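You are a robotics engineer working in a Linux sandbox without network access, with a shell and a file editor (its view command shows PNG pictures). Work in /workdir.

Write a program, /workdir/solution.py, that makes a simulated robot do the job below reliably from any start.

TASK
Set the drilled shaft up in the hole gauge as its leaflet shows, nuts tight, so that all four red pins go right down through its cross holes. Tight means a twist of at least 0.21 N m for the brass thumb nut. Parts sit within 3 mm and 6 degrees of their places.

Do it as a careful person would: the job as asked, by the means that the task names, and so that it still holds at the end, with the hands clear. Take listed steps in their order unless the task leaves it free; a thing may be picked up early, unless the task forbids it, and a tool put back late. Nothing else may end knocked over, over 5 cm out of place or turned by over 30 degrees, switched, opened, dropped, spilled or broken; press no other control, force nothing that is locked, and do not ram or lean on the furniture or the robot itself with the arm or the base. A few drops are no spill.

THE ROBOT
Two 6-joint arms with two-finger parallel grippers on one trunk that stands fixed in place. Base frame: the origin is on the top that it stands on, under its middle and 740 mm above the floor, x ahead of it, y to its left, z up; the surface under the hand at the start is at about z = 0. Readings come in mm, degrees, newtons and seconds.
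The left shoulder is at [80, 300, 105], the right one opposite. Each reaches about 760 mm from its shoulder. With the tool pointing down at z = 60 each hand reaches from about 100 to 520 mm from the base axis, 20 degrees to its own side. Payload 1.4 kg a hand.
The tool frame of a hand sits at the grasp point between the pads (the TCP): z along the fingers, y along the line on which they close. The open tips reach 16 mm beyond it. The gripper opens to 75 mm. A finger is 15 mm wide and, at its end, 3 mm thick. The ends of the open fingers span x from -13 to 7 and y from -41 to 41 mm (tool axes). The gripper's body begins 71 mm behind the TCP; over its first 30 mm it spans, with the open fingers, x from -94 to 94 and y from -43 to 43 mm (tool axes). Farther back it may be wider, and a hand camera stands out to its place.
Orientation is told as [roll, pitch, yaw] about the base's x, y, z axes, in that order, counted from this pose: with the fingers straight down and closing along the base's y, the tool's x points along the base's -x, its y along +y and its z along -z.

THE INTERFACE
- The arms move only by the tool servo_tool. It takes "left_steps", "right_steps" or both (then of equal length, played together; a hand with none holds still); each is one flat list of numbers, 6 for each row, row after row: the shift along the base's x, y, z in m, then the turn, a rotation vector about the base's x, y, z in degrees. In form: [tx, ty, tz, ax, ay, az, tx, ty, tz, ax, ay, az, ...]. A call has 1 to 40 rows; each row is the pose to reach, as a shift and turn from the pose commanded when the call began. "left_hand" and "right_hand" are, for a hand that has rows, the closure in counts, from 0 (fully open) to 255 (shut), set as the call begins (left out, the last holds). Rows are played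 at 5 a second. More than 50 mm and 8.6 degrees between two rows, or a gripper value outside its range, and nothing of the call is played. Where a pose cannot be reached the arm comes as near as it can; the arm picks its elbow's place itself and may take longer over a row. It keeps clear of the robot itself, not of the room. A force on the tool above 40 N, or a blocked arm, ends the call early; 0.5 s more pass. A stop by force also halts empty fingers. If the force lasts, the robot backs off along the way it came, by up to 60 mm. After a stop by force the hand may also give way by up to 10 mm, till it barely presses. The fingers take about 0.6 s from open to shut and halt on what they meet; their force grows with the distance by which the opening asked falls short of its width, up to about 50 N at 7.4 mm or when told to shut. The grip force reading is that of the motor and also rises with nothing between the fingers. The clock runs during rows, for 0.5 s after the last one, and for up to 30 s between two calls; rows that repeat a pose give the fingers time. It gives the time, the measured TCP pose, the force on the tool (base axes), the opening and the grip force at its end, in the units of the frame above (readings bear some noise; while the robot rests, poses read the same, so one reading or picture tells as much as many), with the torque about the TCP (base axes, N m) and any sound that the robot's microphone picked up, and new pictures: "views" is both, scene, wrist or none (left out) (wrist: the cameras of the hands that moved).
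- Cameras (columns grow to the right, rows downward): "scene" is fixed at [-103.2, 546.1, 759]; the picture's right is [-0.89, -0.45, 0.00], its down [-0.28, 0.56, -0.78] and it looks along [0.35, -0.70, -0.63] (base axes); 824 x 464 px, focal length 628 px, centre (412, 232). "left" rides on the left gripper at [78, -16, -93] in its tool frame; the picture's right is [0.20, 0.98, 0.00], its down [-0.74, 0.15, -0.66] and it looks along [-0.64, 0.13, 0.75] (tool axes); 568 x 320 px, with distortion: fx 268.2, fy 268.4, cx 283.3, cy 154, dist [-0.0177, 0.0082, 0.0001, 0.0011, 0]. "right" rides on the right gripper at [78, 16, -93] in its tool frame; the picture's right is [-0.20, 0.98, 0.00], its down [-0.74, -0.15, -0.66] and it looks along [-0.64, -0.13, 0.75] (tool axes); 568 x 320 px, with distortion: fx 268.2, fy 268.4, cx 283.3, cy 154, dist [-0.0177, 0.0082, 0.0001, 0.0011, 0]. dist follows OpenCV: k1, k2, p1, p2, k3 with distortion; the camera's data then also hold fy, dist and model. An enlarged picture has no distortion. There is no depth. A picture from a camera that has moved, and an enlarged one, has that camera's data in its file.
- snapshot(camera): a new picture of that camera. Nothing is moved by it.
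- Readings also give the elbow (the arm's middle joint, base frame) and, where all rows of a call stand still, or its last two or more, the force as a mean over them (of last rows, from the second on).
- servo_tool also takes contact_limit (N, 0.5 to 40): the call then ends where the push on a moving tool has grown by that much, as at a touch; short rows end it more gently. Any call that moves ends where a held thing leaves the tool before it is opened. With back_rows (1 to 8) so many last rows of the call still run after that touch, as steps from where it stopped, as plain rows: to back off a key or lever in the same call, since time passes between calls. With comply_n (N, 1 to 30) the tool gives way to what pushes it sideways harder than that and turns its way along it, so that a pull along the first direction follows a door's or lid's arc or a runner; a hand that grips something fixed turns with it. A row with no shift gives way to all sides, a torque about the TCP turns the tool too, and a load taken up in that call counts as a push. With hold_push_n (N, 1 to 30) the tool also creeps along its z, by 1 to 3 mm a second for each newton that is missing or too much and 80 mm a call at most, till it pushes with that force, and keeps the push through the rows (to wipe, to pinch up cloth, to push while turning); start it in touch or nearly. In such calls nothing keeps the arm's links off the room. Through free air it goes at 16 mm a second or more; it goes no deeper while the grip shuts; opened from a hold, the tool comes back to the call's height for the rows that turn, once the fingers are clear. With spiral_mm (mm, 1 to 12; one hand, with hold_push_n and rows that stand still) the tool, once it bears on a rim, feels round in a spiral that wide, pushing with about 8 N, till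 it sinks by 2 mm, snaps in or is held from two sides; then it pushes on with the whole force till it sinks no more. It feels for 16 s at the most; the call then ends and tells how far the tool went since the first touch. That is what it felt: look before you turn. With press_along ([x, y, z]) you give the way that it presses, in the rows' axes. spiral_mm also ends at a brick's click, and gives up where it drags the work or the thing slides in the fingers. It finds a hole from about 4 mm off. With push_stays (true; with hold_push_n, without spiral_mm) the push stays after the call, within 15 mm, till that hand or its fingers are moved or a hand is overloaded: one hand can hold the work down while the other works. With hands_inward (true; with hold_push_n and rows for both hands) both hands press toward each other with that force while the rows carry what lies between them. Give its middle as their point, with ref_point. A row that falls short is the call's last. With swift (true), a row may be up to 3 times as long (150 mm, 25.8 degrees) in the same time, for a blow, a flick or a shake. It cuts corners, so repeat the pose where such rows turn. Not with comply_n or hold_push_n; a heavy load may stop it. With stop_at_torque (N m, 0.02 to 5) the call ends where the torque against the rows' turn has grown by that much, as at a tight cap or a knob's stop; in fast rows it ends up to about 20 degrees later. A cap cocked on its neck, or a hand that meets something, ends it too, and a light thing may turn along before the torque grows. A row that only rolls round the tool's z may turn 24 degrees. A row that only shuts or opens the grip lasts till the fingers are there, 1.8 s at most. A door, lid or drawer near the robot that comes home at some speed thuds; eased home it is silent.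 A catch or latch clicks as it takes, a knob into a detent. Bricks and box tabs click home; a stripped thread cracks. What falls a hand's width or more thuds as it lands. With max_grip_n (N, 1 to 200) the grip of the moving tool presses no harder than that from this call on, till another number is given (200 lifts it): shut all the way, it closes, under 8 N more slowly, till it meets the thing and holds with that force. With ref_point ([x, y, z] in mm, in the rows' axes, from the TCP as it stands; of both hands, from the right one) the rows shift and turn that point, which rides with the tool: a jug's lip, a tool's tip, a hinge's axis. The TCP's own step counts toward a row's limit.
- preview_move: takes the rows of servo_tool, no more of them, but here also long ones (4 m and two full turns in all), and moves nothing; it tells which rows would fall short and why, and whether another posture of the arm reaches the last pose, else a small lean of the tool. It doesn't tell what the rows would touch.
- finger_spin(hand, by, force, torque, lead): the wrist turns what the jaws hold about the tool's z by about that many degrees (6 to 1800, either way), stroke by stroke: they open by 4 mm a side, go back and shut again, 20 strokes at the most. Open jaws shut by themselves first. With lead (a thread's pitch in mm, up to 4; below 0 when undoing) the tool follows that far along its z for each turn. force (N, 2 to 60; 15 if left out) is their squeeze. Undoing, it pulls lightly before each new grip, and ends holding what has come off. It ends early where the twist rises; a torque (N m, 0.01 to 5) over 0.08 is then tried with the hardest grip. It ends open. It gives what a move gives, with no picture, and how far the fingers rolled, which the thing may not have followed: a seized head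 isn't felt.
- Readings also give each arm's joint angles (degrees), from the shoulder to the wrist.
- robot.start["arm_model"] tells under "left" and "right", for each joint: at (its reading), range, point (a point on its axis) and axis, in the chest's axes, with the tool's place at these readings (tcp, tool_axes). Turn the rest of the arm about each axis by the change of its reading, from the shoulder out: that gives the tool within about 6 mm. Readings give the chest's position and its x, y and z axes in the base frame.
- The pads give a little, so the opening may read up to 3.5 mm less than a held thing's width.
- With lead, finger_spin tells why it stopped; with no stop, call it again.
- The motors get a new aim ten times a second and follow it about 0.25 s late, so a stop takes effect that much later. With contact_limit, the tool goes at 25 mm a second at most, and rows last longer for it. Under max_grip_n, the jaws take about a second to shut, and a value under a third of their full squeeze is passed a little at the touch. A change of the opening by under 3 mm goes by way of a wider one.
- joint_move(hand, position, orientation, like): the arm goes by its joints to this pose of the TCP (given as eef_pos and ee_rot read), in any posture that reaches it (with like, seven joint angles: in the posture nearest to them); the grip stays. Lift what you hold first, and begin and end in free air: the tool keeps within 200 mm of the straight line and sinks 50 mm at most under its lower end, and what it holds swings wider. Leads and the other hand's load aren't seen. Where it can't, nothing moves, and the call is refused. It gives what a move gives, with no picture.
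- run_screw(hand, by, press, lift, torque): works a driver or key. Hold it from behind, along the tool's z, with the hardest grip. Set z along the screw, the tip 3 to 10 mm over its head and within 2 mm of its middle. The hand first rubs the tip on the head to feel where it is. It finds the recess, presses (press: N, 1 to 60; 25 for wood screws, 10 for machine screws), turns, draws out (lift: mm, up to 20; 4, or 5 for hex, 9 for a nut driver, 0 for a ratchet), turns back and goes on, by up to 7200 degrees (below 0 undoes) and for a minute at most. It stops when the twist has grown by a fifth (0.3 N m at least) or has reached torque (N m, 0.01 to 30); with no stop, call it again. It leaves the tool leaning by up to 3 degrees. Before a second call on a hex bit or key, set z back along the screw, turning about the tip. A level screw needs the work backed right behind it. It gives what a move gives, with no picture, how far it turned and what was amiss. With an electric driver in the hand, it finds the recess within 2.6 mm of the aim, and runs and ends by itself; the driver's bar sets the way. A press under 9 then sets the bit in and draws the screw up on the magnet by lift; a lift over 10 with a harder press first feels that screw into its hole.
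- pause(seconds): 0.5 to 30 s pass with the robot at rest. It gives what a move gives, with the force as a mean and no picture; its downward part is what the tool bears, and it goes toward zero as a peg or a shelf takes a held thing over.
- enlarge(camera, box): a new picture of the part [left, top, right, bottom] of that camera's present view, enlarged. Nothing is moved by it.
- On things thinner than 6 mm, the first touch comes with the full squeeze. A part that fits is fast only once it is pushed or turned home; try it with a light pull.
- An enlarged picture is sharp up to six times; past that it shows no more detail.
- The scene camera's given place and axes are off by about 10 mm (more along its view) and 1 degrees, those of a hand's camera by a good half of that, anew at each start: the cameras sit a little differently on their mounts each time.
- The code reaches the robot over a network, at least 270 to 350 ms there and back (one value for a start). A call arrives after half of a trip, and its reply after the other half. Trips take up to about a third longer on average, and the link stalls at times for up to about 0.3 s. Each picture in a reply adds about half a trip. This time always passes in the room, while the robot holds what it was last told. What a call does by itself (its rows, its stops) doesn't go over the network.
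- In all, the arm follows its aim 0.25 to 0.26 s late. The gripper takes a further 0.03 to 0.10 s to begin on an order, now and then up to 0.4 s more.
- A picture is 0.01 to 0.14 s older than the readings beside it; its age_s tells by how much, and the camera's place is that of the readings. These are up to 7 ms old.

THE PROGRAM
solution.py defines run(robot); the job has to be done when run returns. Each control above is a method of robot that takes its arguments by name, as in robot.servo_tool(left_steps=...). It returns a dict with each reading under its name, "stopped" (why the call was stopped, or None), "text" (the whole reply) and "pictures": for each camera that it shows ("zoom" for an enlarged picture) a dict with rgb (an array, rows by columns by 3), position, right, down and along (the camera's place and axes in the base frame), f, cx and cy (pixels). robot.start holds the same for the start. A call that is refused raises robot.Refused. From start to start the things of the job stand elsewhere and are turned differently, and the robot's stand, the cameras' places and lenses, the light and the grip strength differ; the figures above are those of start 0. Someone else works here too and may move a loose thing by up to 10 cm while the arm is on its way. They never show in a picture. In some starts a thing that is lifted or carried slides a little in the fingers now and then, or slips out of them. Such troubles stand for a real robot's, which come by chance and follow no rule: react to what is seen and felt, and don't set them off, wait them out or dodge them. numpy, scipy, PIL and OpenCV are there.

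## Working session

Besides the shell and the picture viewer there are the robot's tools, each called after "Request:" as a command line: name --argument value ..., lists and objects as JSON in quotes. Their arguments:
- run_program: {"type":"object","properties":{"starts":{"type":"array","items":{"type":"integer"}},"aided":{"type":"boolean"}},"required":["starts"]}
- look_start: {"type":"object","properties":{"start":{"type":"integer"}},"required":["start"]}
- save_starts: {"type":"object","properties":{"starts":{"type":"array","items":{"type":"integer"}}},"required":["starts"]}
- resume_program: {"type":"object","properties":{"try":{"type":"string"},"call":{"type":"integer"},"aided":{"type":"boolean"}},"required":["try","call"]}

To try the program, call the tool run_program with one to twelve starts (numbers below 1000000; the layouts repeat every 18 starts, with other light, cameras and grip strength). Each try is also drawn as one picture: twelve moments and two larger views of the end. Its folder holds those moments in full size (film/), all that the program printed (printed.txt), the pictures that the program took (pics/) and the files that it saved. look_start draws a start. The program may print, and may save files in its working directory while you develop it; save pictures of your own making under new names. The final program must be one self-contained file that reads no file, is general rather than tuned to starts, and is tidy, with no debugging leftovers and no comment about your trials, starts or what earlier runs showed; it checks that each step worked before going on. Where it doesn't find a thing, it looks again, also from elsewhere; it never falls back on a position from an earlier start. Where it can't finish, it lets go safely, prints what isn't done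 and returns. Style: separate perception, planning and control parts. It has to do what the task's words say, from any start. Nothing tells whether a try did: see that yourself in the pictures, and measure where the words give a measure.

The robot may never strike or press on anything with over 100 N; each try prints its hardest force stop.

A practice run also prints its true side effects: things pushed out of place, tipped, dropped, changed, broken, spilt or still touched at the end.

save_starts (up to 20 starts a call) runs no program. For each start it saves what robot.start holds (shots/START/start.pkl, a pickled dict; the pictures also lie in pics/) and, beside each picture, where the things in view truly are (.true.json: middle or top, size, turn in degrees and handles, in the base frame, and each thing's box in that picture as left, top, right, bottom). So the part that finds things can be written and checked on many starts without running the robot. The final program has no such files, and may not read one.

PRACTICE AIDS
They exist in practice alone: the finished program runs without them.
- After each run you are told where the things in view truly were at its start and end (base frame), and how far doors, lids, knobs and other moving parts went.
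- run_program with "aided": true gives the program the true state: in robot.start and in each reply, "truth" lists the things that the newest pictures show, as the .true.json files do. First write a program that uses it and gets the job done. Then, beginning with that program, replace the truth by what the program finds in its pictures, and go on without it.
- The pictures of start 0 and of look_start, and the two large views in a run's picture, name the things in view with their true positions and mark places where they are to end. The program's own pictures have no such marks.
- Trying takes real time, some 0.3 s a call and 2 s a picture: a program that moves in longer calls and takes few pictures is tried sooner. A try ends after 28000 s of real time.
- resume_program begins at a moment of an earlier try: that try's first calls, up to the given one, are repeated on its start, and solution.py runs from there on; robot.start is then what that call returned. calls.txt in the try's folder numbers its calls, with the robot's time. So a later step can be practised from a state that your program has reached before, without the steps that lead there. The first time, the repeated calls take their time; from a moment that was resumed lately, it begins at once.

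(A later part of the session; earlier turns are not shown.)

View /workdir/runs/044_start169/film.png

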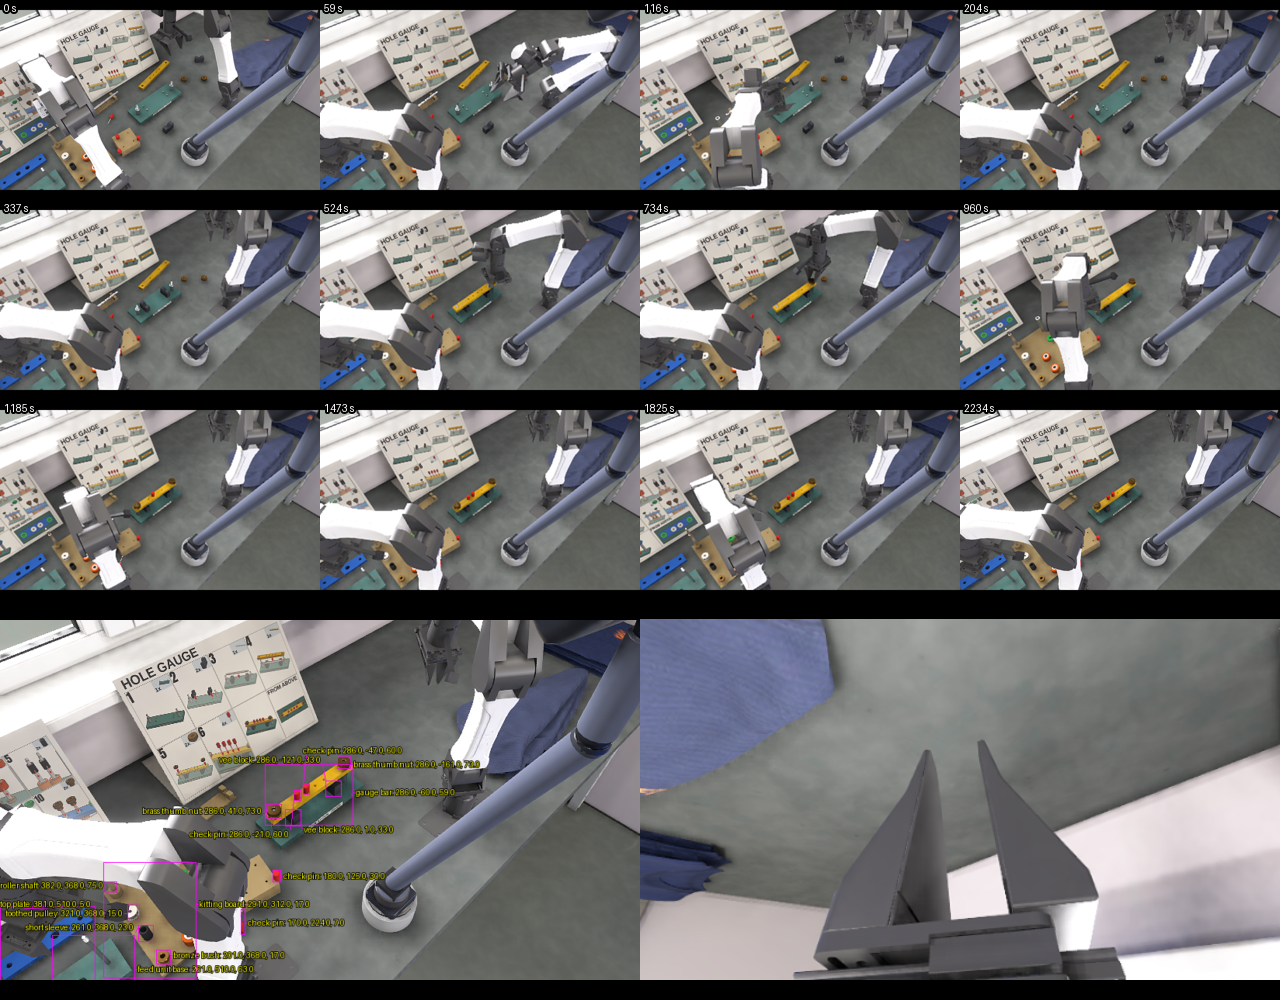

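```bash
cd /workdir/dev/src; sed -n 1,300p 70_job.py
```

```text
# ======================================================================================
# Control: the job
# ======================================================================================

NUT_TORQUE = (0.40, 0.32)   # N m, as read with the wrist's friction of up to 0.1 in it: wanted, and least
GAUGE_AREA = ((100, -650), (430, 250))
THREAD_PITCH = 1.25
MOST_LOOKS = 300            # for missing parts, in the whole job
SHOVE_FORCE = 18            # N, at which a push gives up
ON_STUD = 10.5              # a nut lower than this above its seat has slipped over the stud's end
SQUARE = 0.96               # the cosine of the tilt beyond which a nut hangs crooked on its stud
HOME = (1.6, 2.6)           # how far beside and above its seat a part may seem and count as seated


class Job:
    """Finds the gauge and its parts, and fills the seats step by step."""

    def __init__(self, robot):
        self.arms = {side: Arm(robot, side) for side in SIDE}
        self.models = {}        # of the arms that have been calibrated
        self.active = None      # the arm that is not parked
        self.move = None        # the carry that was begun last
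        self.errand = None      # the tool pose at which the active hand is at work
        self.bench = None
        self.looks_left = MOST_LOOKS

    # ---- Getting about

    def obstacles(self):
        if self.bench is None:
            return Obstacles(ROBOT_BOXES + [UNKNOWN_LAYER])
        return obstacles_of(self.bench, None, [UNKNOWN_LAYER] * self.bench.incomplete)

    def travel(self, arm, joints, **options):
        """Takes an arm to a posture over all that is known, with the other arm out of the way."""
        if self.active is not arm:
            self.turn_to(arm, None)
        carried = hand_spheres(round(max(arm.opening, options.get("opening", 0))))
        if arm.load is not None:
            carried = np.vstack([carried, self.bench.held.kind.spheres_at(arm.load)])
        legs = route(arm.model, arm.aim, joints, self.obstacles(), carried)
        if legs is None:
            raise Trouble("the %s arm finds no free way" % arm.side)
        arm.follow(legs, 40 if arm.load is None else 25, **options)

    def park(self):
        if self.active:
            self.travel(self.active, PARK)
            self.active = None

    def turn_to(self, arm, errand):
        """Makes an arm the active one, at work at a tool pose."""
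        if self.active not in (None, arm):
            self.errand = None
            self.park()
        self.active, self.errand = arm, errand

    def nearest_arm(self, point):
        return min((self.arms[side] for side in self.models),
                   key=lambda arm: norm(point - arm.model.foot) - 80 * (arm is self.active))

    def look_from(self, arm, joints):
        """The view from a posture; None if the arm does not get there."""
        try:
            self.travel(arm, joints, opening=OPEN, look=True)
        except Trouble as trouble:
            print("Giving up a viewpoint:", trouble)
            trace('TROUBLE view', str(trouble))  #DEV
            return None
        return arm.view()

    def look_at(self, arm, points, distance, shunned=()):
        """A view of some points and its line of sight; None for what the arm has no way to get."""
        joints, sight = best_viewpoint(arm.model, points, distance, self.obstacles(), arm.aim, shunned)
        return None if joints is None else self.look_from(arm, joints), sight

    # ---- Getting to know the arms and the bench

    def prepare(self):
        for arm in self.arms.values():
            arm.follow([straight(arm.model, arm.tool, shifted(arm.tool, (-25, 0, 90)))])
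            self.travel(arm, PARK, look=True)
            arm.cast = arm.cast * arm.view().pictures[0].colour_cast()
            self.active = None
        self.locate_gauge()
        for arm in self.arms.values():
            self.calibrate(arm)
        if not self.models:
            raise Deadlock("the hands' pictures of the gauge's base do not agree")

    def locate_gauge(self):
        """Looks over the table for the base, and again at each patch of its colour."""
        for side, x, y in itertools.product(SIDE, (260, 330, 200), (-100, -350, 30, -500)):
            target, shunned = np.array([x, y, 0.0]), []
            for _ in range(3):
                view, sight = self.look_at(self.arms[side], [target], 320, shunned)
                fit = view and find_base(view, GAUGE_AREA)
                if fit:
                    self.bench = Bench(pose((*fit.pose[:2, 3], 0), rot_z(heading(fit.pose[:3, 0]) % 180 - 180)))
                    return
                patches = footprints(view, BASE.lies[0], GAUGE_AREA, 1) if view else []
                if not patches:
                    break
                target, shunned = patches[0][1][:3, 3], shunned + [sight]
        raise Deadlock("the gauge's base was not found")

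    def calibrate(self, arm):
        """Fits an arm's model to views of the base from unlike postures; the first arm also fixes the base."""
        model, frame, views = arm.model, self.bench.frame, []

        def refit():
            fits = [(view, sight_base(view, frame)) for view in views]
            sightings = [(view.joints, inverse(view.camera) @ fit.pose) for view, fit in fits if fit]
            return len(sightings), model.calibrate(frame, sightings, not self.models) if sightings else (frame, np.inf)

        for count in (4, 7, 8, 9):
            postures = varied_viewpoints(model, frame[:3, 3] + 15 * Z, self.obstacles(), arm.aim, count)
            views += filter(None, [self.look_from(arm, joints) for joints in postures])
            if not views:
                return
            model.find_mount(mean_picture([view.pictures[0] for view in views]))
            seen, (frame, error) = refit()
            trace('calibrated', model, frame, seen, error)  #DEV
            if seen >= 8 and error < 1.2:
                break
        if seen >= 5 and error < 2:
            self.bench = self.bench if self.models else Bench(frame)
            self.models[arm.side] = model

    def search(self, kind):
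        """Looks about for what is missing, and longer if no part of the kind now needed is known."""
        bench = self.bench
        while bench.incomplete and self.looks_left and len(bench.looks) < (22 if bench.spares(kind) else 45):
            self.looks_left -= 1
            if len(bench.looks) == 14:
                bench.upset.update(PARTS)
            points = next_look(bench, (self.active or self.arms["right"]).model.foot)
            target = points.mean(0)
            shunned = [sight for point, sight in bench.looks if sight is not None and norm(point - target) < 70]
            view, sight = self.look_at(self.nearest_arm(target), points, 200 if shunned else 260, shunned)
            bench.looks.append((target, sight))
            if view:
                bench.review(view)
            trace('search', self.active.side, target, view, bench)  #DEV

    def find(self, seats):
        """Makes sure that a part for some like seats is known; gives False if one turns out to be in its seat."""
        kind = seats[0].kind
        for _ in range(3):
            self.search(kind)
            if self.bench.spares(kind):
                return True
            if any(self.inspect(seat) for seat in seats):
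                return False
            self.bench.doubt(kind)
        raise Deadlock("no %s was found" % kind.name)

    # ---- Picking up and putting down

    def pick(self, move):
        """Takes hold of a thing and lifts it free; gives False if it is no longer where it was seen."""
        arm, thing, grip, bench = self.arms[move.side], move.thing, move.grip, self.bench
        thing.pose, thing.distance = move.take.pose, np.inf
        self.turn_to(arm, thing.pose @ grip.tool)
        self.travel(arm, arm.reach(self.errand @ pose(-STAND_OFF * Z)), opening=move.take.opening, look=True)
        view = arm.view()
        view.zoom(thing.corners, 10)
        if not bench.confirm(view, thing):
            arm.model.setbacks.append(self.errand)
            bench.lose(thing, thing.middle)
            return False
        if outdated(move):
            return False
        arm.settle(thing.pose @ grip.tool @ pose(-24 * Z), 6)
        for _ in range(3):
            arm.glide(thing.pose @ grip.tool, 3, 1.6, 6, look=True)
            view = arm.view()
            view.zoom(thing.corners, 5)
            covariance = level_spread(thing.pose, 1.5, 1, 1, 2)
            begins = scatter(thing.pose, covariance, 8)
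            fit = bench.measure(view, thing, thing.pose, covariance, (3, 1.5, 0.8, 0.5), begins)
            trace('at grip', thing.kind, view, fit, (inverse(arm.tool) @ fit.pose @ grip.tool)[:3, 3], thing.pose)  #DEV
            if fit.score < 0.5:
                bench.lose(thing, thing.middle, True)
                raise Trouble("the %s is not seen between the fingers" % thing.kind.name)
            thing.pose = fit.pose
            if outdated(move, 2):
                raise Trouble("the %s lies otherwise than it seemed" % thing.kind.name)
            miss = (inverse(arm.tool) @ thing.pose @ grip.tool)[:3, 3]
            if np.all(np.abs(miss) < (2, 2, 2.2)):
                break
        thing.hemmed_in = True
        if norm(miss) > 7:
            raise Trouble("the fingers do not get round the %s" % thing.kind.name)
        arm.grip(0)
        trace('gripped', arm.opening, grip.width)  #DEV
        if not -4 < arm.opening - grip.width < 2:
            raise Trouble("the fingers did not close on the %s" % thing.kind.name)
        height, aside = lift_height(bench, thing) + 8, way_out(bench, thing)
        bench.loose.remove(thing)
        bench.held, arm.load, self.move = thing, pose(miss * (1, 0, 1)) @ inverse(grip.tool), move
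        if aside.any():
            arm.rise(3, aside)
        arm.rise(height, look=True)
        self.sight_load(arm, arm.view())
        return True

    def shove(self, move):
        """Pushes a thing along with shut fingers, after which it has to be found anew."""
        arm, thing, bench = self.arms[move.side], move.thing, self.bench
        shift = (move.put.pose - move.take.pose)[:3, 3]
        self.turn_to(arm, thing.pose @ move.grip.tool)
        self.travel(arm, arm.reach(self.errand @ pose(-STAND_OFF * Z)), opening=0, look=True)
        view = arm.view()
        view.zoom(thing.corners, 10)
        there = bench.confirm(view, thing) is not False
        tool = shifted(self.errand, (thing.pose @ move.grip.tool - self.errand)[:3, 3] * (1, 1, 0))
        bench.lose(thing, thing.middle + shift, True)
        if there:
            arm.settle(tool @ pose(-24 * Z), 6)
            arm.glide(tool, 3, 1.6, 6)
            arm.glide(shifted(tool, shift), 3, contact_limit=SHOVE_FORCE)
            arm.back_off()
        arm.model.setbacks.append(self.errand)
        self.errand = None

    def sight_load(self, arm, view):
        load = self.bench.sight_load(view, arm.tool, arm.load)
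        if load is None:
            raise Trouble("the %s is not seen in the hand" % self.bench.held.kind.name)
        arm.load, self.bench.held.pose = load, arm.tool @ load

    def let_go(self, arm, opening):
        """Opens the fingers without strain on what they hold, and draws the hand back."""
        arm.glide(arm.tool, 2, 1.2, 5)
        thing = Thing(self.bench.held.kind, arm.tool @ arm.load)
        self.bench.loose.append(thing)
        self.bench.held = arm.load = None
        arm.grip(opening)
        arm.back_off(look=True)
        self.errand = None
        return thing

    def set_down(self, arm, hold):
        self.travel(arm, arm.reach(shifted(hold.pose, 18 * Z) @ inverse(arm.load)), look=True)
        view = arm.view()
        load = self.bench.sight_load(view, arm.tool, arm.load)
        arm.load = arm.load if load is None else load
        tool = hold.pose @ inverse(arm.load)
        arm.settle(shifted(tool, 8 * Z))
        arm.glide(shifted(tool, -3 * Z), 1.5)
        thing = self.let_go(arm, hold.opening)
        thing.level -= thing.corners[:, 2].min()
        if not self.bench.confirm(arm.view(), thing):
            self.bench.lose(thing, thing.middle, True)

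    # ---- Fitting parts into the gauge

    def sight_gauge(self, view, frame):
        frame = self.bench.sight_gauge(view, frame)
        if frame is None:
            raise Trouble("the gauge is not seen clearly")
        return frame

    def insert(self, arm, seat, hold):
        """Lines the held part up over its seat and lowers it, by what the pictures show of both."""
        frame = self.bench.frame
        goal = inverse(frame) @ hold.pose
        short = goal[2, 3] - seat.pose[2, 3]
        seat = seat._replace(pose=shifted(goal, -short * Z))
        floor = ON_STUD - 2 if seat.kind is NUT else short

        def tool_at(height):
            return frame @ shifted(seat.pose, height * Z) @ inverse(arm.load)

        def sight():
            nonlocal frame
            view = arm.view()
            self.sight_load(arm, view)
            frame = self.sight_gauge(view, frame)
            trace('sight', seat, carry(inverse(frame) @ self.bench.held.pose, seat.feelers) - carry(goal, seat.feelers) + short * Z, inverse(frame) @ arm.model.tool(arm.aim) @ arm.load, arm)  #DEV
            return misfit(seat, inverse(frame) @ self.bench.held.pose)

        def line_up():
            for allowed in (0.7, 0.85, 1, 1.2, 1.5, 2, 3):
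                arm.settle(tool_at(seat.entry + HOVER), look=True)
                aside, height = sight()
                if aside < allowed:
                    return height
            raise Trouble("the %s cannot be lined up" % seat.name)

        def lower(height):
            stirs = 0
            while True:
                aimed = max(height - 10, floor - 3.5)
                arm.glide(tool_at(aimed), 1.5, look=True)
                height = sight()[1]
                stalled = height > aimed + 4.5
```

```bash
cd /workdir/dev/src; sed -n 300,545p 70_job.py
```

```text
                stalled = height > aimed + 4.5
                if (height < floor + 1.5 and aimed < floor - 1) or (stalled and stirs == 2):
                    return height
                if stalled:
                    stirs += 1
                    arm.stir(tool_at(height - 2.5), 2 + 1.5 * stirs)

        self.travel(arm, arm.reach(tool_at(seat.entry + HOVER + 8)), look=True)
        sight()
        for allowed in (3 if seat.kind is SHAFT else 5, 5, 6, 6):
            height = lower(line_up())
            if height < np.clip(seat.entry - 3, floor + 3, floor + allowed):
                return self.let_go(arm, hold.opening)
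            if abs(height - seat.entry) < 3.5:
                # The part bears on the seat's mouth, so the pictures misjudge its distance by what it seems off that.
                line = carry(inverse(frame), arm.model.camera(arm.joints)[:3, 3]) - seat.pose[:3, 3]
                seat = seat._replace(pose=shifted(seat.pose, (height - seat.entry) * line / line[2]))
            arm.glide(tool_at(seat.entry + HOVER + 2), 3, look=True)
            sight()
        raise Trouble("the %s does not go into its seat" % seat.name)

    def inspect(self, seat, thing=None, view=None):
        """Finds out what stands in a seat, where a thing was left, and notes it; gives whether anything does."""
        bench, shunned = self.bench, []
        target = carry(bench.frame @ seat.pose, seat.kind.middle)
        bench.loose = [other for other in bench.loose if other is not thing]
        bench.mark(seat, False)
        for _ in range(3):
            if view is None:
                view, sight = self.look_at(self.nearest_arm(target), [target], 190, shunned)
                shunned += [sight] if view else []
            frame = view and bench.sight_gauge(view, bench.frame, seat)
            place = None if frame is None else bench.sight_seat(view, frame, seat)
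            if place is not None:
                if seat.kind is not NUT and np.all(np.less(misfit(seat, place), HOME)):
                    bench.mark(seat, True)
                else:
                    bench.loose.append(Thing(seat.kind, bench.frame @ place))
                return True
            view = None
        return False

    def tighten(self, seat, nut):
        """Turns a nut that sits on its stud down, stroke by stroke, until it bears the wanted twist."""
        bench, frame = self.bench, self.bench.frame
        side, first, last = plan_strokes(self.models, bench, seat)
        trace('strokes', side, first, last)  #DEV
        if first - last < 40:
            raise Trouble("no hand can turn the %s" % seat.name)
        arm, heights, wanted = self.arms[side], [], NUT_TORQUE[0]

        def sight():
            nonlocal frame
            view = arm.view()
            frame = self.sight_gauge(view, frame)
            place = bench.sight_seat(view, frame, seat)
            if place is None or place[2, 2] < SQUARE:
                arm.back_off()
                self.errand = None
                if not self.inspect(seat, nut):
                    bench.lose(nut, nut.middle, True)
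                raise Trouble("the %s is not seen square on its stud" % seat.name)
            nut.pose = bench.frame @ place
            return misfit(seat, place)[1]

        def on_thread(yaw):
            return nut_tool(frame, seat, yaw, height - 1 + THREAD_PITCH * (yaw - first) / 360)

        self.turn_to(arm, nut_tool(frame, seat, first, 0))
        self.travel(arm, arm.reach(nut_tool(frame, seat, first, 40)), opening=NUT_OPENING, look=True)
        height = sight()
        arm.settle(nut_tool(frame, seat, first, height + 18))
        window = 1 + 900 // (first - last)
        while len(heights) <= window or heights[-1] < heights[-1 - window] - 1:
            for _ in range(3):
                arm.glide(nut_tool(frame, seat, first, height), 3, 1.8, 5, look=True)
                height = sight()
                miss = (inverse(arm.tool) @ nut_tool(frame, seat, first, height))[:3, 3]
                trace('miss', miss)  #DEV
                if np.all(np.abs(miss) < (2, 2, 1.5)):
                    break
            heights.append(height)
            arm.grip(0)
            if abs(arm.opening - NUT.grips[0].width) > 4:
                raise Trouble("the fingers did not close on the %s" % seat.name)
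            yaw, twist = self.stroke(arm, on_thread, first, last, wanted)
            arm.glide(arm.tool, 2, 0.0, 0)
            arm.grip(NUT_OPENING)
            if twist >= wanted and height < 3:
                arm.back_off(look=True)
                if sight() < HOME[1]:
                    self.errand = None
                    bench.loose.remove(nut)
                    return bench.mark(seat, True)
            if twist:
                wanted = max(wanted - 0.03, NUT_TORQUE[1])
            yaws = np.linspace(yaw, first, 2 + int((first - yaw) / 16))[1:]
            arm.play([arm.reach(nut_tool(frame, seat, angle, height + 1.5)) for angle in yaws], swift=True)
        raise Trouble("the %s does not go down its stud" % seat.name)

    def stroke(self, arm, tool_at, first, last, wanted):
        """Turns a gripped nut from one yaw toward another; gives the yaw reached and the twist that it bore."""
        def present_yaw():
            return first - (heading(tool_at(first)[:3, 0]) - heading(arm.tool[:3, 0]) + 60) % 360 + 60

        def log(tag):  #DEV
            trace(tag, round(present_yaw(), 1), (inverse(tool_at(present_yaw())) @ arm.tool)[:3, 3], arm.aim - arm.joints, arm.reply[arm.side + '_moment'], arm.reply[arm.side + '_ft_force'], arm.opening)  #DEV
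        try:
            arm.play([arm.reach(tool_at(yaw)) for yaw in np.arange(first, last, -6)[1:]], stop_at_torque=0.2)
            log('turned')  #DEV
            return present_yaw(), 0
        except Stopped:
            log('resisted')  #DEV
            twists = [0, 0, 0]
        for yaw in np.arange(present_yaw(), last, -3)[1:24]:
            arm.play([arm.reach(tool_at(yaw))] * 2)
            log('twist')  #DEV
            twists = sorted(twists + [arm.reply[arm.side + "_moment"][2]])[-3:]
            if np.mean(twists) >= wanted:
                break
        return present_yaw(), np.mean(twists)

    # ---- The steps, and what is done when one goes wrong

    def advance(self, seats):
        """Does the next thing toward filling one of some like seats."""
        bench, kind = self.bench, seats[0].kind
        for seat in seats if kind is NUT else ():
            nut = occupant(bench, seat)
            if nut and nut.pose[2, 2] > SQUARE and misfit(seat, bench.in_gauge(nut))[1] < ON_STUD:
                return self.tighten(seat, nut)
        if not self.find(seats):
            return
        trace('plan', self)  #DEV
        move = plan_move(self.models, bench, seats)
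        trace('move', seats[0], move)  #DEV
        if move is None:
            for thing in bench.spares(kind):
                bench.lose(thing, thing.middle, True)
            raise Trouble("no hand can bring in the %s" % kind.name)
        if not move.grip.width:
            return self.shove(move)
        if not self.pick(move):
            self.errand = None
            return
        arm, self.errand = self.arms[move.side], move.put.pose @ move.grip.tool
        if move.seat is None:
            return self.set_down(arm, move.put)
        thing = self.insert(arm, move.seat, move.put)
        if not self.inspect(move.seat, thing, arm.view()):
            bench.lose(thing, thing.middle, True)

    def recover(self):
        """Frees the hand after a step has gone wrong, and notes what has become of its load."""
        arm, bench, thing = self.active, self.bench, self.bench.held
        if self.errand is None:
            return
        gripped = thing is not None and arm.opening > self.move.grip.width - 5
        if gripped or thing is None:
            arm.model.setbacks.append(self.errand)
        if gripped:
            arm.rise(max(0, BAR_LEVEL + 35 - carry(arm.tool @ arm.load, thing.kind.shape.corners)[:, 2].min()))
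            grip = Grip(inverse(arm.load), self.move.grip.width, 0)
            hold = plan_put_aside(arm.model, bench, grip, self.move.take.pose[:3, :3])
            if hold:
                self.errand = hold.pose @ inverse(arm.load)
                self.set_down(arm, hold)
                return self.recheck_footing(thing.kind)
        if thing:
            thing.pose = arm.tool @ arm.load
            bench.held = arm.load = None
        self.errand = None
        arm.grip(min(arm.opening + 16, OPEN))
        try:
            arm.back_off()
        finally:
            if thing:
                self.trace_fall(thing)

    def trace_fall(self, thing):
        """Notes a part that has left the hand; one that fell by the gauge may be in its seat, or have hit the shaft."""
        bench, seat = self.bench, self.move.seat
        if not (seat and misfit(seat, bench.in_gauge(thing))[0] < 15 and self.inspect(seat)):
            bench.lose(thing, thing.middle, True)
        if thing.kind is BAR and norm(bench.in_gauge(thing)[:2, 3]) < 220:
            self.recheck_footing(BAR)

    def recheck_footing(self, kind):
        """Looks again at the parts on which a kind is to rest, unless it rests on them already."""
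        for below, step in zip(STEPS, STEPS[1:-1]):
            filled = any(seat.name in self.bench.seated or occupant(self.bench, seat) for seat in step)
            if step[0].kind is kind and not filled:
                self.recheck(below)

    def recheck(self, seats):
        for seat in seats:
            if seat.name in self.bench.seated and not self.inspect(seat):
                self.bench.lose(Thing(seat.kind, pose()), carry(self.bench.frame, seat.pose[:3, 3]), True)

    def fill(self):
        """Works at the first step that has empty seats until none is left."""
        troubled, tries = False, Counter()
        while troubled or self.undone():
            empty = self.undone() or SEATS[-1:]
            seats = [seat for seat in empty if seat.kind is empty[0].kind]
            tries[seats[0].name] += 1
            if tries[seats[0].name] > 30:
                raise Deadlock("too many tries at the " + seats[0].name)
            try:
                self.recover() if troubled else self.advance(seats)
                troubled = False
            except Trouble as trouble:
                print("Trying again:", trouble)
                trace('TROUBLE', str(trouble))  #DEV
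                troubled = True

    def assemble(self):
        self.fill()
        self.recheck(STEPS[-1])
        self.fill()

    def withdraw(self):
        """Puts down what is held and takes the hands clear."""
        for _ in range(3):
            try:
                if self.bench:
                    self.recover()
                return self.park()
            except Trouble as trouble:
                print("While taking the hands clear:", trouble)

    def undone(self):
        return [seat for seat in SEATS if not (self.bench and seat.name in self.bench.seated)]


def run(robot):
    job = Job(robot)
    trace('job', job)  #DEV
    try:
        job.prepare()
        job.assemble()
    except (Trouble, Deadlock) as reason:
        print("Stopping:", reason)
    job.withdraw()
    undone = ", ".join(seat.name for seat in job.undone())
    print("Not done: " + undone if undone else "The shaft is set up, with all four pins down.")
```

```bash
cd /workdir/dev/src; cat 55_plan.py
```

```text
# ======================================================================================
# Planning: which hand takes which part by which grip
# ======================================================================================

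STAND_OFF = 45.0        # the hand comes and goes along its fingers from this far
HOVER = 5.0             # gap under a part while it is lined up with its seat
LIFT = 12.0             # a part that stands free is taken straight up this far
RELAY_COST = 45.0
NUT_OPENING = 48.0

# A way to hold a part at one place: its awkwardness, the part's pose and how wide the fingers may open.
Hold = namedtuple("Hold", "cost pose opening")
# One carry of a thing; seat is None where it is only set down to be gripped anew, or pushed by a grip of no width.
Move = namedtuple("Move", "cost side thing grip take put seat")


def sight_cost(model, tool, target, obstacles):
    """A penalty for a flat or a barred line of sight from the hand's camera to a point."""
    eye = carry(tool, model.mount[:3, 3])
    line = np.linspace(eye, target + 30 * unit(eye - target), 12)
    return max(0, angle_between(target - eye, -Z) - 60) + 30 * (obstacles.clearance(np.c_[line, [5] * 12]) < 0)


def rate_hold(model, kind, place, grip, obstacles, rise, exact=False):
    """The Hold of a part at a place, from which it can go straight up by rise; None if there is none.

    Unless the place must be met exactly, the fingers may at worst graze what lies next to it.
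    """
    tool = place @ grip.tool
    if tool[2, 2] > -0.3 or abs(tool[2, 1]) > 0.72:
        return None
    postures = [model.joints(frame, MARGIN) for frame in (tool, shifted(tool, rise * Z))]
    if any(joints is None for joints in postures):
        return None
    way = [postures[0]] + [leaning(model, tool @ pose(-back * Z)) for back in (12, 26, STAND_OFF)]
    if any(joints is None for joints in way):
        return None
    strain = (0.25 * angle_between(tool[:3, 2], -Z) + 30 * abs(tool[2, 1]) + 0.1 * abs(postures[0][5])
              + 0.15 * abs(postures[0][4] - 90) + max(0, 15 - min(map(joint_margin, postures)))
              + max(0, postures[0][0] - INWARD) ** 2 / 9
              + sight_cost(model, tool, carry(place, kind.heart), obstacles) * (1 if exact else 0.4))
    for setback in model.setbacks:
        change = as_move(inverse(setback) @ tool)
        strain += 70 * max(0, 1 - norm(change / (40, 40, 40, 35, 35, 35)))
    holds, floor = [], min(0, carry(place, kind.shape.corners)[:, 2].min())
    for gap in (10, 6, 3.5) if grip.width else (0,):
        hand = hand_spheres(grip.width + 2 * gap)
        if (carry(tool, hand[:, :3])[:, 2] - hand[:, 3]).min() < floor - 1:
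            continue
        gaps = np.min([model.gaps(joints, hand, obstacles, -12) for joints in way], axis=0)
        room = gaps.min()
        if gaps[0] > 0 and room > (1 if exact else -6):
            cost = strain + 1.5 * (10 - gap) + 3 * max(0, 8 - room) + 15 * max(0, 1 - room) + 4 * max(0, 12 - gaps[0])
            holds.append(Hold(cost, place, grip.width + 2 * gap))
        if not -16 < room < 8:
            break
    return min(holds, key=lambda hold: hold.cost, default=None)


def holds_at(models, kind, place, obstacles, rise, keys=None, exact=False):
    """The best Hold at a place for each (side, grip) that has one."""
    best = {}
    for side, grip in itertools.product(models, kind.grips) if keys is None else keys:
        holds = [rate_hold(models[side], kind, place @ twin, grip, obstacles, rise, exact) for twin in kind.twins]
        if any(holds):
            best[side, grip] = min(filter(None, holds), key=lambda hold: hold.cost)
    return best


def seat_holds(models, frame, seat, obstacles):
    """The Holds in which a part can be brought into a seat."""
    keys, holds = list(itertools.product(models, seat.kind.grips)), {}
    for change, penalty in [(pose(), 0)] + seat.kind.makeshifts:
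        rise = seat.entry + HOVER - change[2, 3]
        found = holds_at(models, seat.kind, frame @ seat.pose @ change, obstacles, rise, keys, True)
        holds.update({key: hold._replace(cost=hold.cost + penalty) for key, hold in found.items()})
        keys = [key for key in keys if key not in holds]
    return holds


def occupant(bench, seat):
    """The loose part that stands in or on a seat without being home; or None."""
    return next((thing for thing in bench.spares(seat.kind) if misfit(seat, bench.in_gauge(thing))[0] < 8), None)


def lift_height(bench, thing):
    """How far a thing must go straight up to be free of what it stands in."""
    for seat in SEATS:
        if occupant(bench, seat) is thing:
            return max(seat.entry + HOVER - misfit(seat, bench.in_gauge(thing))[1], 6)
    return 36 if thing.kind is PIN and thing.pose[2, 2] > 0.9 else LIFT


def way_out(bench, thing):
    """The level shift that draws a thing out from under the seated shaft and bar; zero if it lies elsewhere."""
    x, y, z = carry(bench.in_gauge(thing), thing.kind.shape.corners).T
    under = "shaft" in bench.seated and np.abs(x).min() < 118 and z.max() < BAR_LEVEL + 2
    side = np.sign(y.mean())
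    return under * max(0, 18 - (side * y).min()) * side * bench.frame[:3, 1]


def best_move(thing, takes, puts, seat):
    moves = [Move(takes[side, grip].cost + put.cost + grip.cost, side, thing, grip, takes[side, grip], put, seat)
             for (side, grip), put in puts.items() if (side, grip) in takes]
    return min(moves, key=lambda move: move.cost, default=None)


def outdated(move, leeway=1):
    """Whether a thing has turned out to lie too far from where a move was planned for."""
    return norm(as_move(inverse(move.take.pose) @ move.thing.pose) / (9, 9, 9, 22, 22, 22)) > leeway


def free_spots(bench, thing, feet):
    """Points of the table with room for a thing, well within reach of some arms' feet; the best first."""
    obstacles = obstacles_of(bench, thing)
    points = level_grid(*bench.area, 25, 5).reshape(-1, 3)
    radius = min(thing.kind.size, 40)
    costs = np.array([max(abs(norm((point - foot)[:2]) - 280) for foot in feet) + 0.1 * norm(point - thing.middle)
                      - 4 * obstacles.clearance(np.r_[point, radius + 15][None], -99) for point in points])
    spots = []
    for point in points[np.argsort(costs)]:
        if all(norm(point - spot) > 60 for spot in spots) and obstacles.clearance(np.r_[point, radius][None], -99) > 8:
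            spots.append(point * (1, 1, 0))
    return spots


def table_poses(kind, spot):
    """The ways in which a part can be left on the table at a spot."""
    lies = {VEE: VEE.lies, PIN: PIN.lies[1:], NUT: NUT.lies[:2] + NUT.lies[3:]}
    if kind in lies:
        return [pose(spot) @ place for lie in lies[kind] for place in lie.poses]
    return [pose(spot + (5 * Z if kind is SHAFT else 0), rot_z(yaw)) for yaw in range(0, 180, 30)]


def has_room(obstacles, kind, place):
    return obstacles.clearance(kind.spheres_at(place), -99) > 8


def plan_relay(models, bench, thing, takes, puts):
    """The first of the moves that bring a thing to its seat by one stop on the table, or else by two; or None."""
    def cost(start, end):
        move = best_move(thing, start, end, None)
        return move.cost + RELAY_COST if move else np.inf

    kind, obstacles, relays = thing.kind, obstacles_of(bench, thing), []
    first, last = (models[min(holds, key=lambda key: holds[key].cost)[0]].foot for holds in (takes, puts))
    choices = [free_spots(bench, thing, feet) for feet in ([first, last], [last], [first])]
    spots = list(dict.fromkeys(tuple(spot) for row in zip(*choices) for spot in row))
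    for keys, most in ((list({**takes, **puts}), 12), (None, 6)):
        stops = []
        for tried, spot in enumerate(spots[:most]):
            if relays and tried >= 3:
                break
            stops += [holds_at(models, kind, place, obstacles, LIFT, keys)
                      for place in table_poses(kind, np.array(spot)) if has_room(obstacles, kind, place)]
            onward = [cost(stop, puts) for stop in stops]
            if keys is None:
                onward = [min(cost(stop, other) + rest for other, rest in zip(stops, onward)) for stop in stops]
            moves = [(best_move(thing, takes, stop, None), rest) for stop, rest in zip(stops, onward) if rest < np.inf]
            relays = [move._replace(cost=move.cost + rest) for move, rest in moves if move]
        if relays:
            return min(relays, key=lambda move: move.cost)
    return None


def push_starts(thing, way):
    """Points just behind a thing from which fingertips can push it one way; those in line with its heart first."""
    spheres, beside = thing.kind.spheres_at(thing.pose), np.cross(Z, way)
    starts = [sphere[:3] - (sphere[3] + 10) * way + (3 - sphere[3]) * Z + share * sphere[3] * beside
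              for sphere in spheres if sphere[3] > 4 for share in (0, 0.6, -0.6)]
    clear = [start for start in starts
             if (np.linalg.norm((spheres[:, :3] - start)[:, :2], axis=1) - spheres[:, 3]).min() > 7]
    return sorted(clear, key=lambda start: abs((start - thing.heart) @ beside))


def touching(point):
    """Tool poses, upright and tilted, with the shut fingertips down at a point."""
    angles = [(0, 0, roll) for roll in range(0, 360, 30)]
    for azimuth, tilt, roll in angles + list(itertools.product(range(0, 360, 30), (20, 50), range(0, 360, 90))):
        rotation = rot_z(azimuth) @ rot_y(tilt) @ rot_z(roll) @ DOWN
        tips = FINGER_TIP @ rotation.T
        yield pose(point - np.r_[tips[:, :2].mean(0), tips[:, 2].min() - 3 * abs(rotation[2, 1])], rotation)


def plan_push(models, thing, obstacles, shift):
    """The best Move that pushes a thing as near its heart as there is room for; or None."""
    hand, path = hand_spheres(0), np.linspace(0 * Z, shift, 12)
    for start in push_starts(thing, unit(shift)):
        if obstacles.clearance(np.c_[start + path + 3 * Z, [3] * len(path)]) < 1:
            continue
        moves = []
        for tool, (side, model) in itertools.product(touching(start), models.items()):
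            grip = Grip(inverse(thing.pose) @ tool, 0, 0)
            take = rate_hold(model, thing.kind, thing.pose, grip, obstacles, LIFT, True)
            put = take and rate_hold(model, thing.kind, shifted(thing.pose, shift), grip, obstacles, LIFT, True)
            sweep = (np.c_[carry(tool, hand[:, :3]) + step, hand[:, 3]] for step in path)
            if put and all(obstacles.clearance(spheres) > 0 for spheres in sweep):
                moves.append(Move(take.cost + put.cost, side, thing, grip, take, put, None))
        if moves:
            return min(moves, key=lambda move: move.cost)
    return None


def plan_shove(models, bench, thing):
    """A push that takes a hemmed-in thing to where it is easier to grip; or None."""
    def awkwardness(shift):
        holds = holds_at(models, kind, shifted(thing.pose, shift), obstacles, LIFT)
        return min((hold.cost for hold in holds.values()), default=np.inf)

    def crowding(shift):
        return -obstacles.clearance(kind.spheres_at(shifted(thing.pose, shift)), -99)

    kind, obstacles, pushes = thing.kind, obstacles_of(bench, thing), []
    follows = 0.5 if kind.size > 50 else 1      # a long thing turns, and its middle goes half as far
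    for yaw, length in itertools.product(range(0, 360, 15), (35, 70)):
        way = rot_z(yaw) @ X
        shift = follows * (length - 8) * way
        if max(crowding(shift), crowding(shift / 2)) < max(crowding(0 * Z), 0) + 3:
            pushes.append((awkwardness(shift) + 0.3 * length, length * way))
    present = awkwardness(0 * Z)
    pushes = sorted((push for push in pushes if push[0] < present), key=lambda push: push[0])
    return next(filter(None, (plan_push(models, thing, obstacles, shift) for _, shift in pushes)), None)


def plan_move(models, bench, seats):
    """The best next move toward filling one of some like seats; or None.

    A part that lies on the gauge goes first, else the one that is hardest to bring in.
    """
    spares = bench.spares(seats[0].kind)
    astray = next((thing for thing in spares if np.all(np.abs(bench.in_gauge(thing)[:2, 3]) < (135, 55))), None)
    obstacles = obstacles_of(bench, astray)
    puts = [(seat, seat_holds(models, bench.frame, seat, obstacles)) for seat in seats
            if occupant(bench, seat) in (None, astray)]
    any_put = {}
    for key, hold in sorted((item for _, holds in puts for item in holds.items()), key=lambda item: -item[1].cost):
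        any_put[key] = hold
    moves = []
    for thing in [astray] if astray else spares:
        takes = holds_at(models, thing.kind, thing.pose, obstacles_of(bench, thing), lift_height(bench, thing))
        options = list(filter(None, (best_move(thing, takes, holds, seat) for seat, holds in puts)))
        if takes and any_put and not any(move.cost < 110 for move in options):
            options += filter(None, [plan_relay(models, bench, thing, takes, any_put)])
        free = lift_height(bench, thing) == LIFT
        shove = plan_shove(models, bench, thing) if free and (thing.hemmed_in or not options) else None
        if shove or options:
            moves.append(shove or min(options, key=lambda move: move.cost))
    return max(moves, key=lambda move: move.cost, default=None)


def plan_put_aside(model, bench, grip, rotation):
    """A Hold that leaves the held thing on the table, upright as at a rotation; or None."""
    kind, obstacles = bench.held.kind, obstacles_of(bench)
    tips = carry(grip.tool, hand_spheres(grip.width)[:, :3])
    lowest = (np.vstack([kind.shape.corners, tips]) @ rotation[2]).min()
    for spot in free_spots(bench, bench.held, [model.foot]):
        places = [pose(spot - lowest * Z, rot_z(yaw) @ rotation) for yaw in range(0, 360, 30)]
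        holds = [rate_hold(model, kind, place, grip, obstacles, LIFT)
                 for place in places if has_room(obstacles, kind, place)]
        if any(holds):
            return min(filter(None, holds), key=lambda hold: hold.cost)
    return None


def nut_tool(frame, seat, yaw, height):
    """The tool's pose that grips a nut from above on its stud."""
    return frame @ seat.pose @ pose(height * Z, rot_z(yaw)) @ NUT.grips[0].tool


def plan_strokes(models, bench, seat):
    """The side whose hand can roll farthest about a stud, and the yaws at which a stroke begins and ends."""
    obstacles, hand = obstacles_of(bench, occupant(bench, seat)), hand_spheres(NUT_OPENING)
    best = (None, 0, 0)
    for side, model in models.items():
        last = None
        for yaw in range(-360, 360, 5):
            postures = [model.joints(nut_tool(bench.frame, seat, yaw, height), MARGIN + 1) for height in (-2, 12)]
            if any(joints is None for joints in postures) or model.room(postures[1], hand, obstacles) < 3:
                last = None
                continue
            last = yaw if last is None else last
            if yaw - last > best[1] - best[2]:
                best = (side, yaw, last)
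    return best
```

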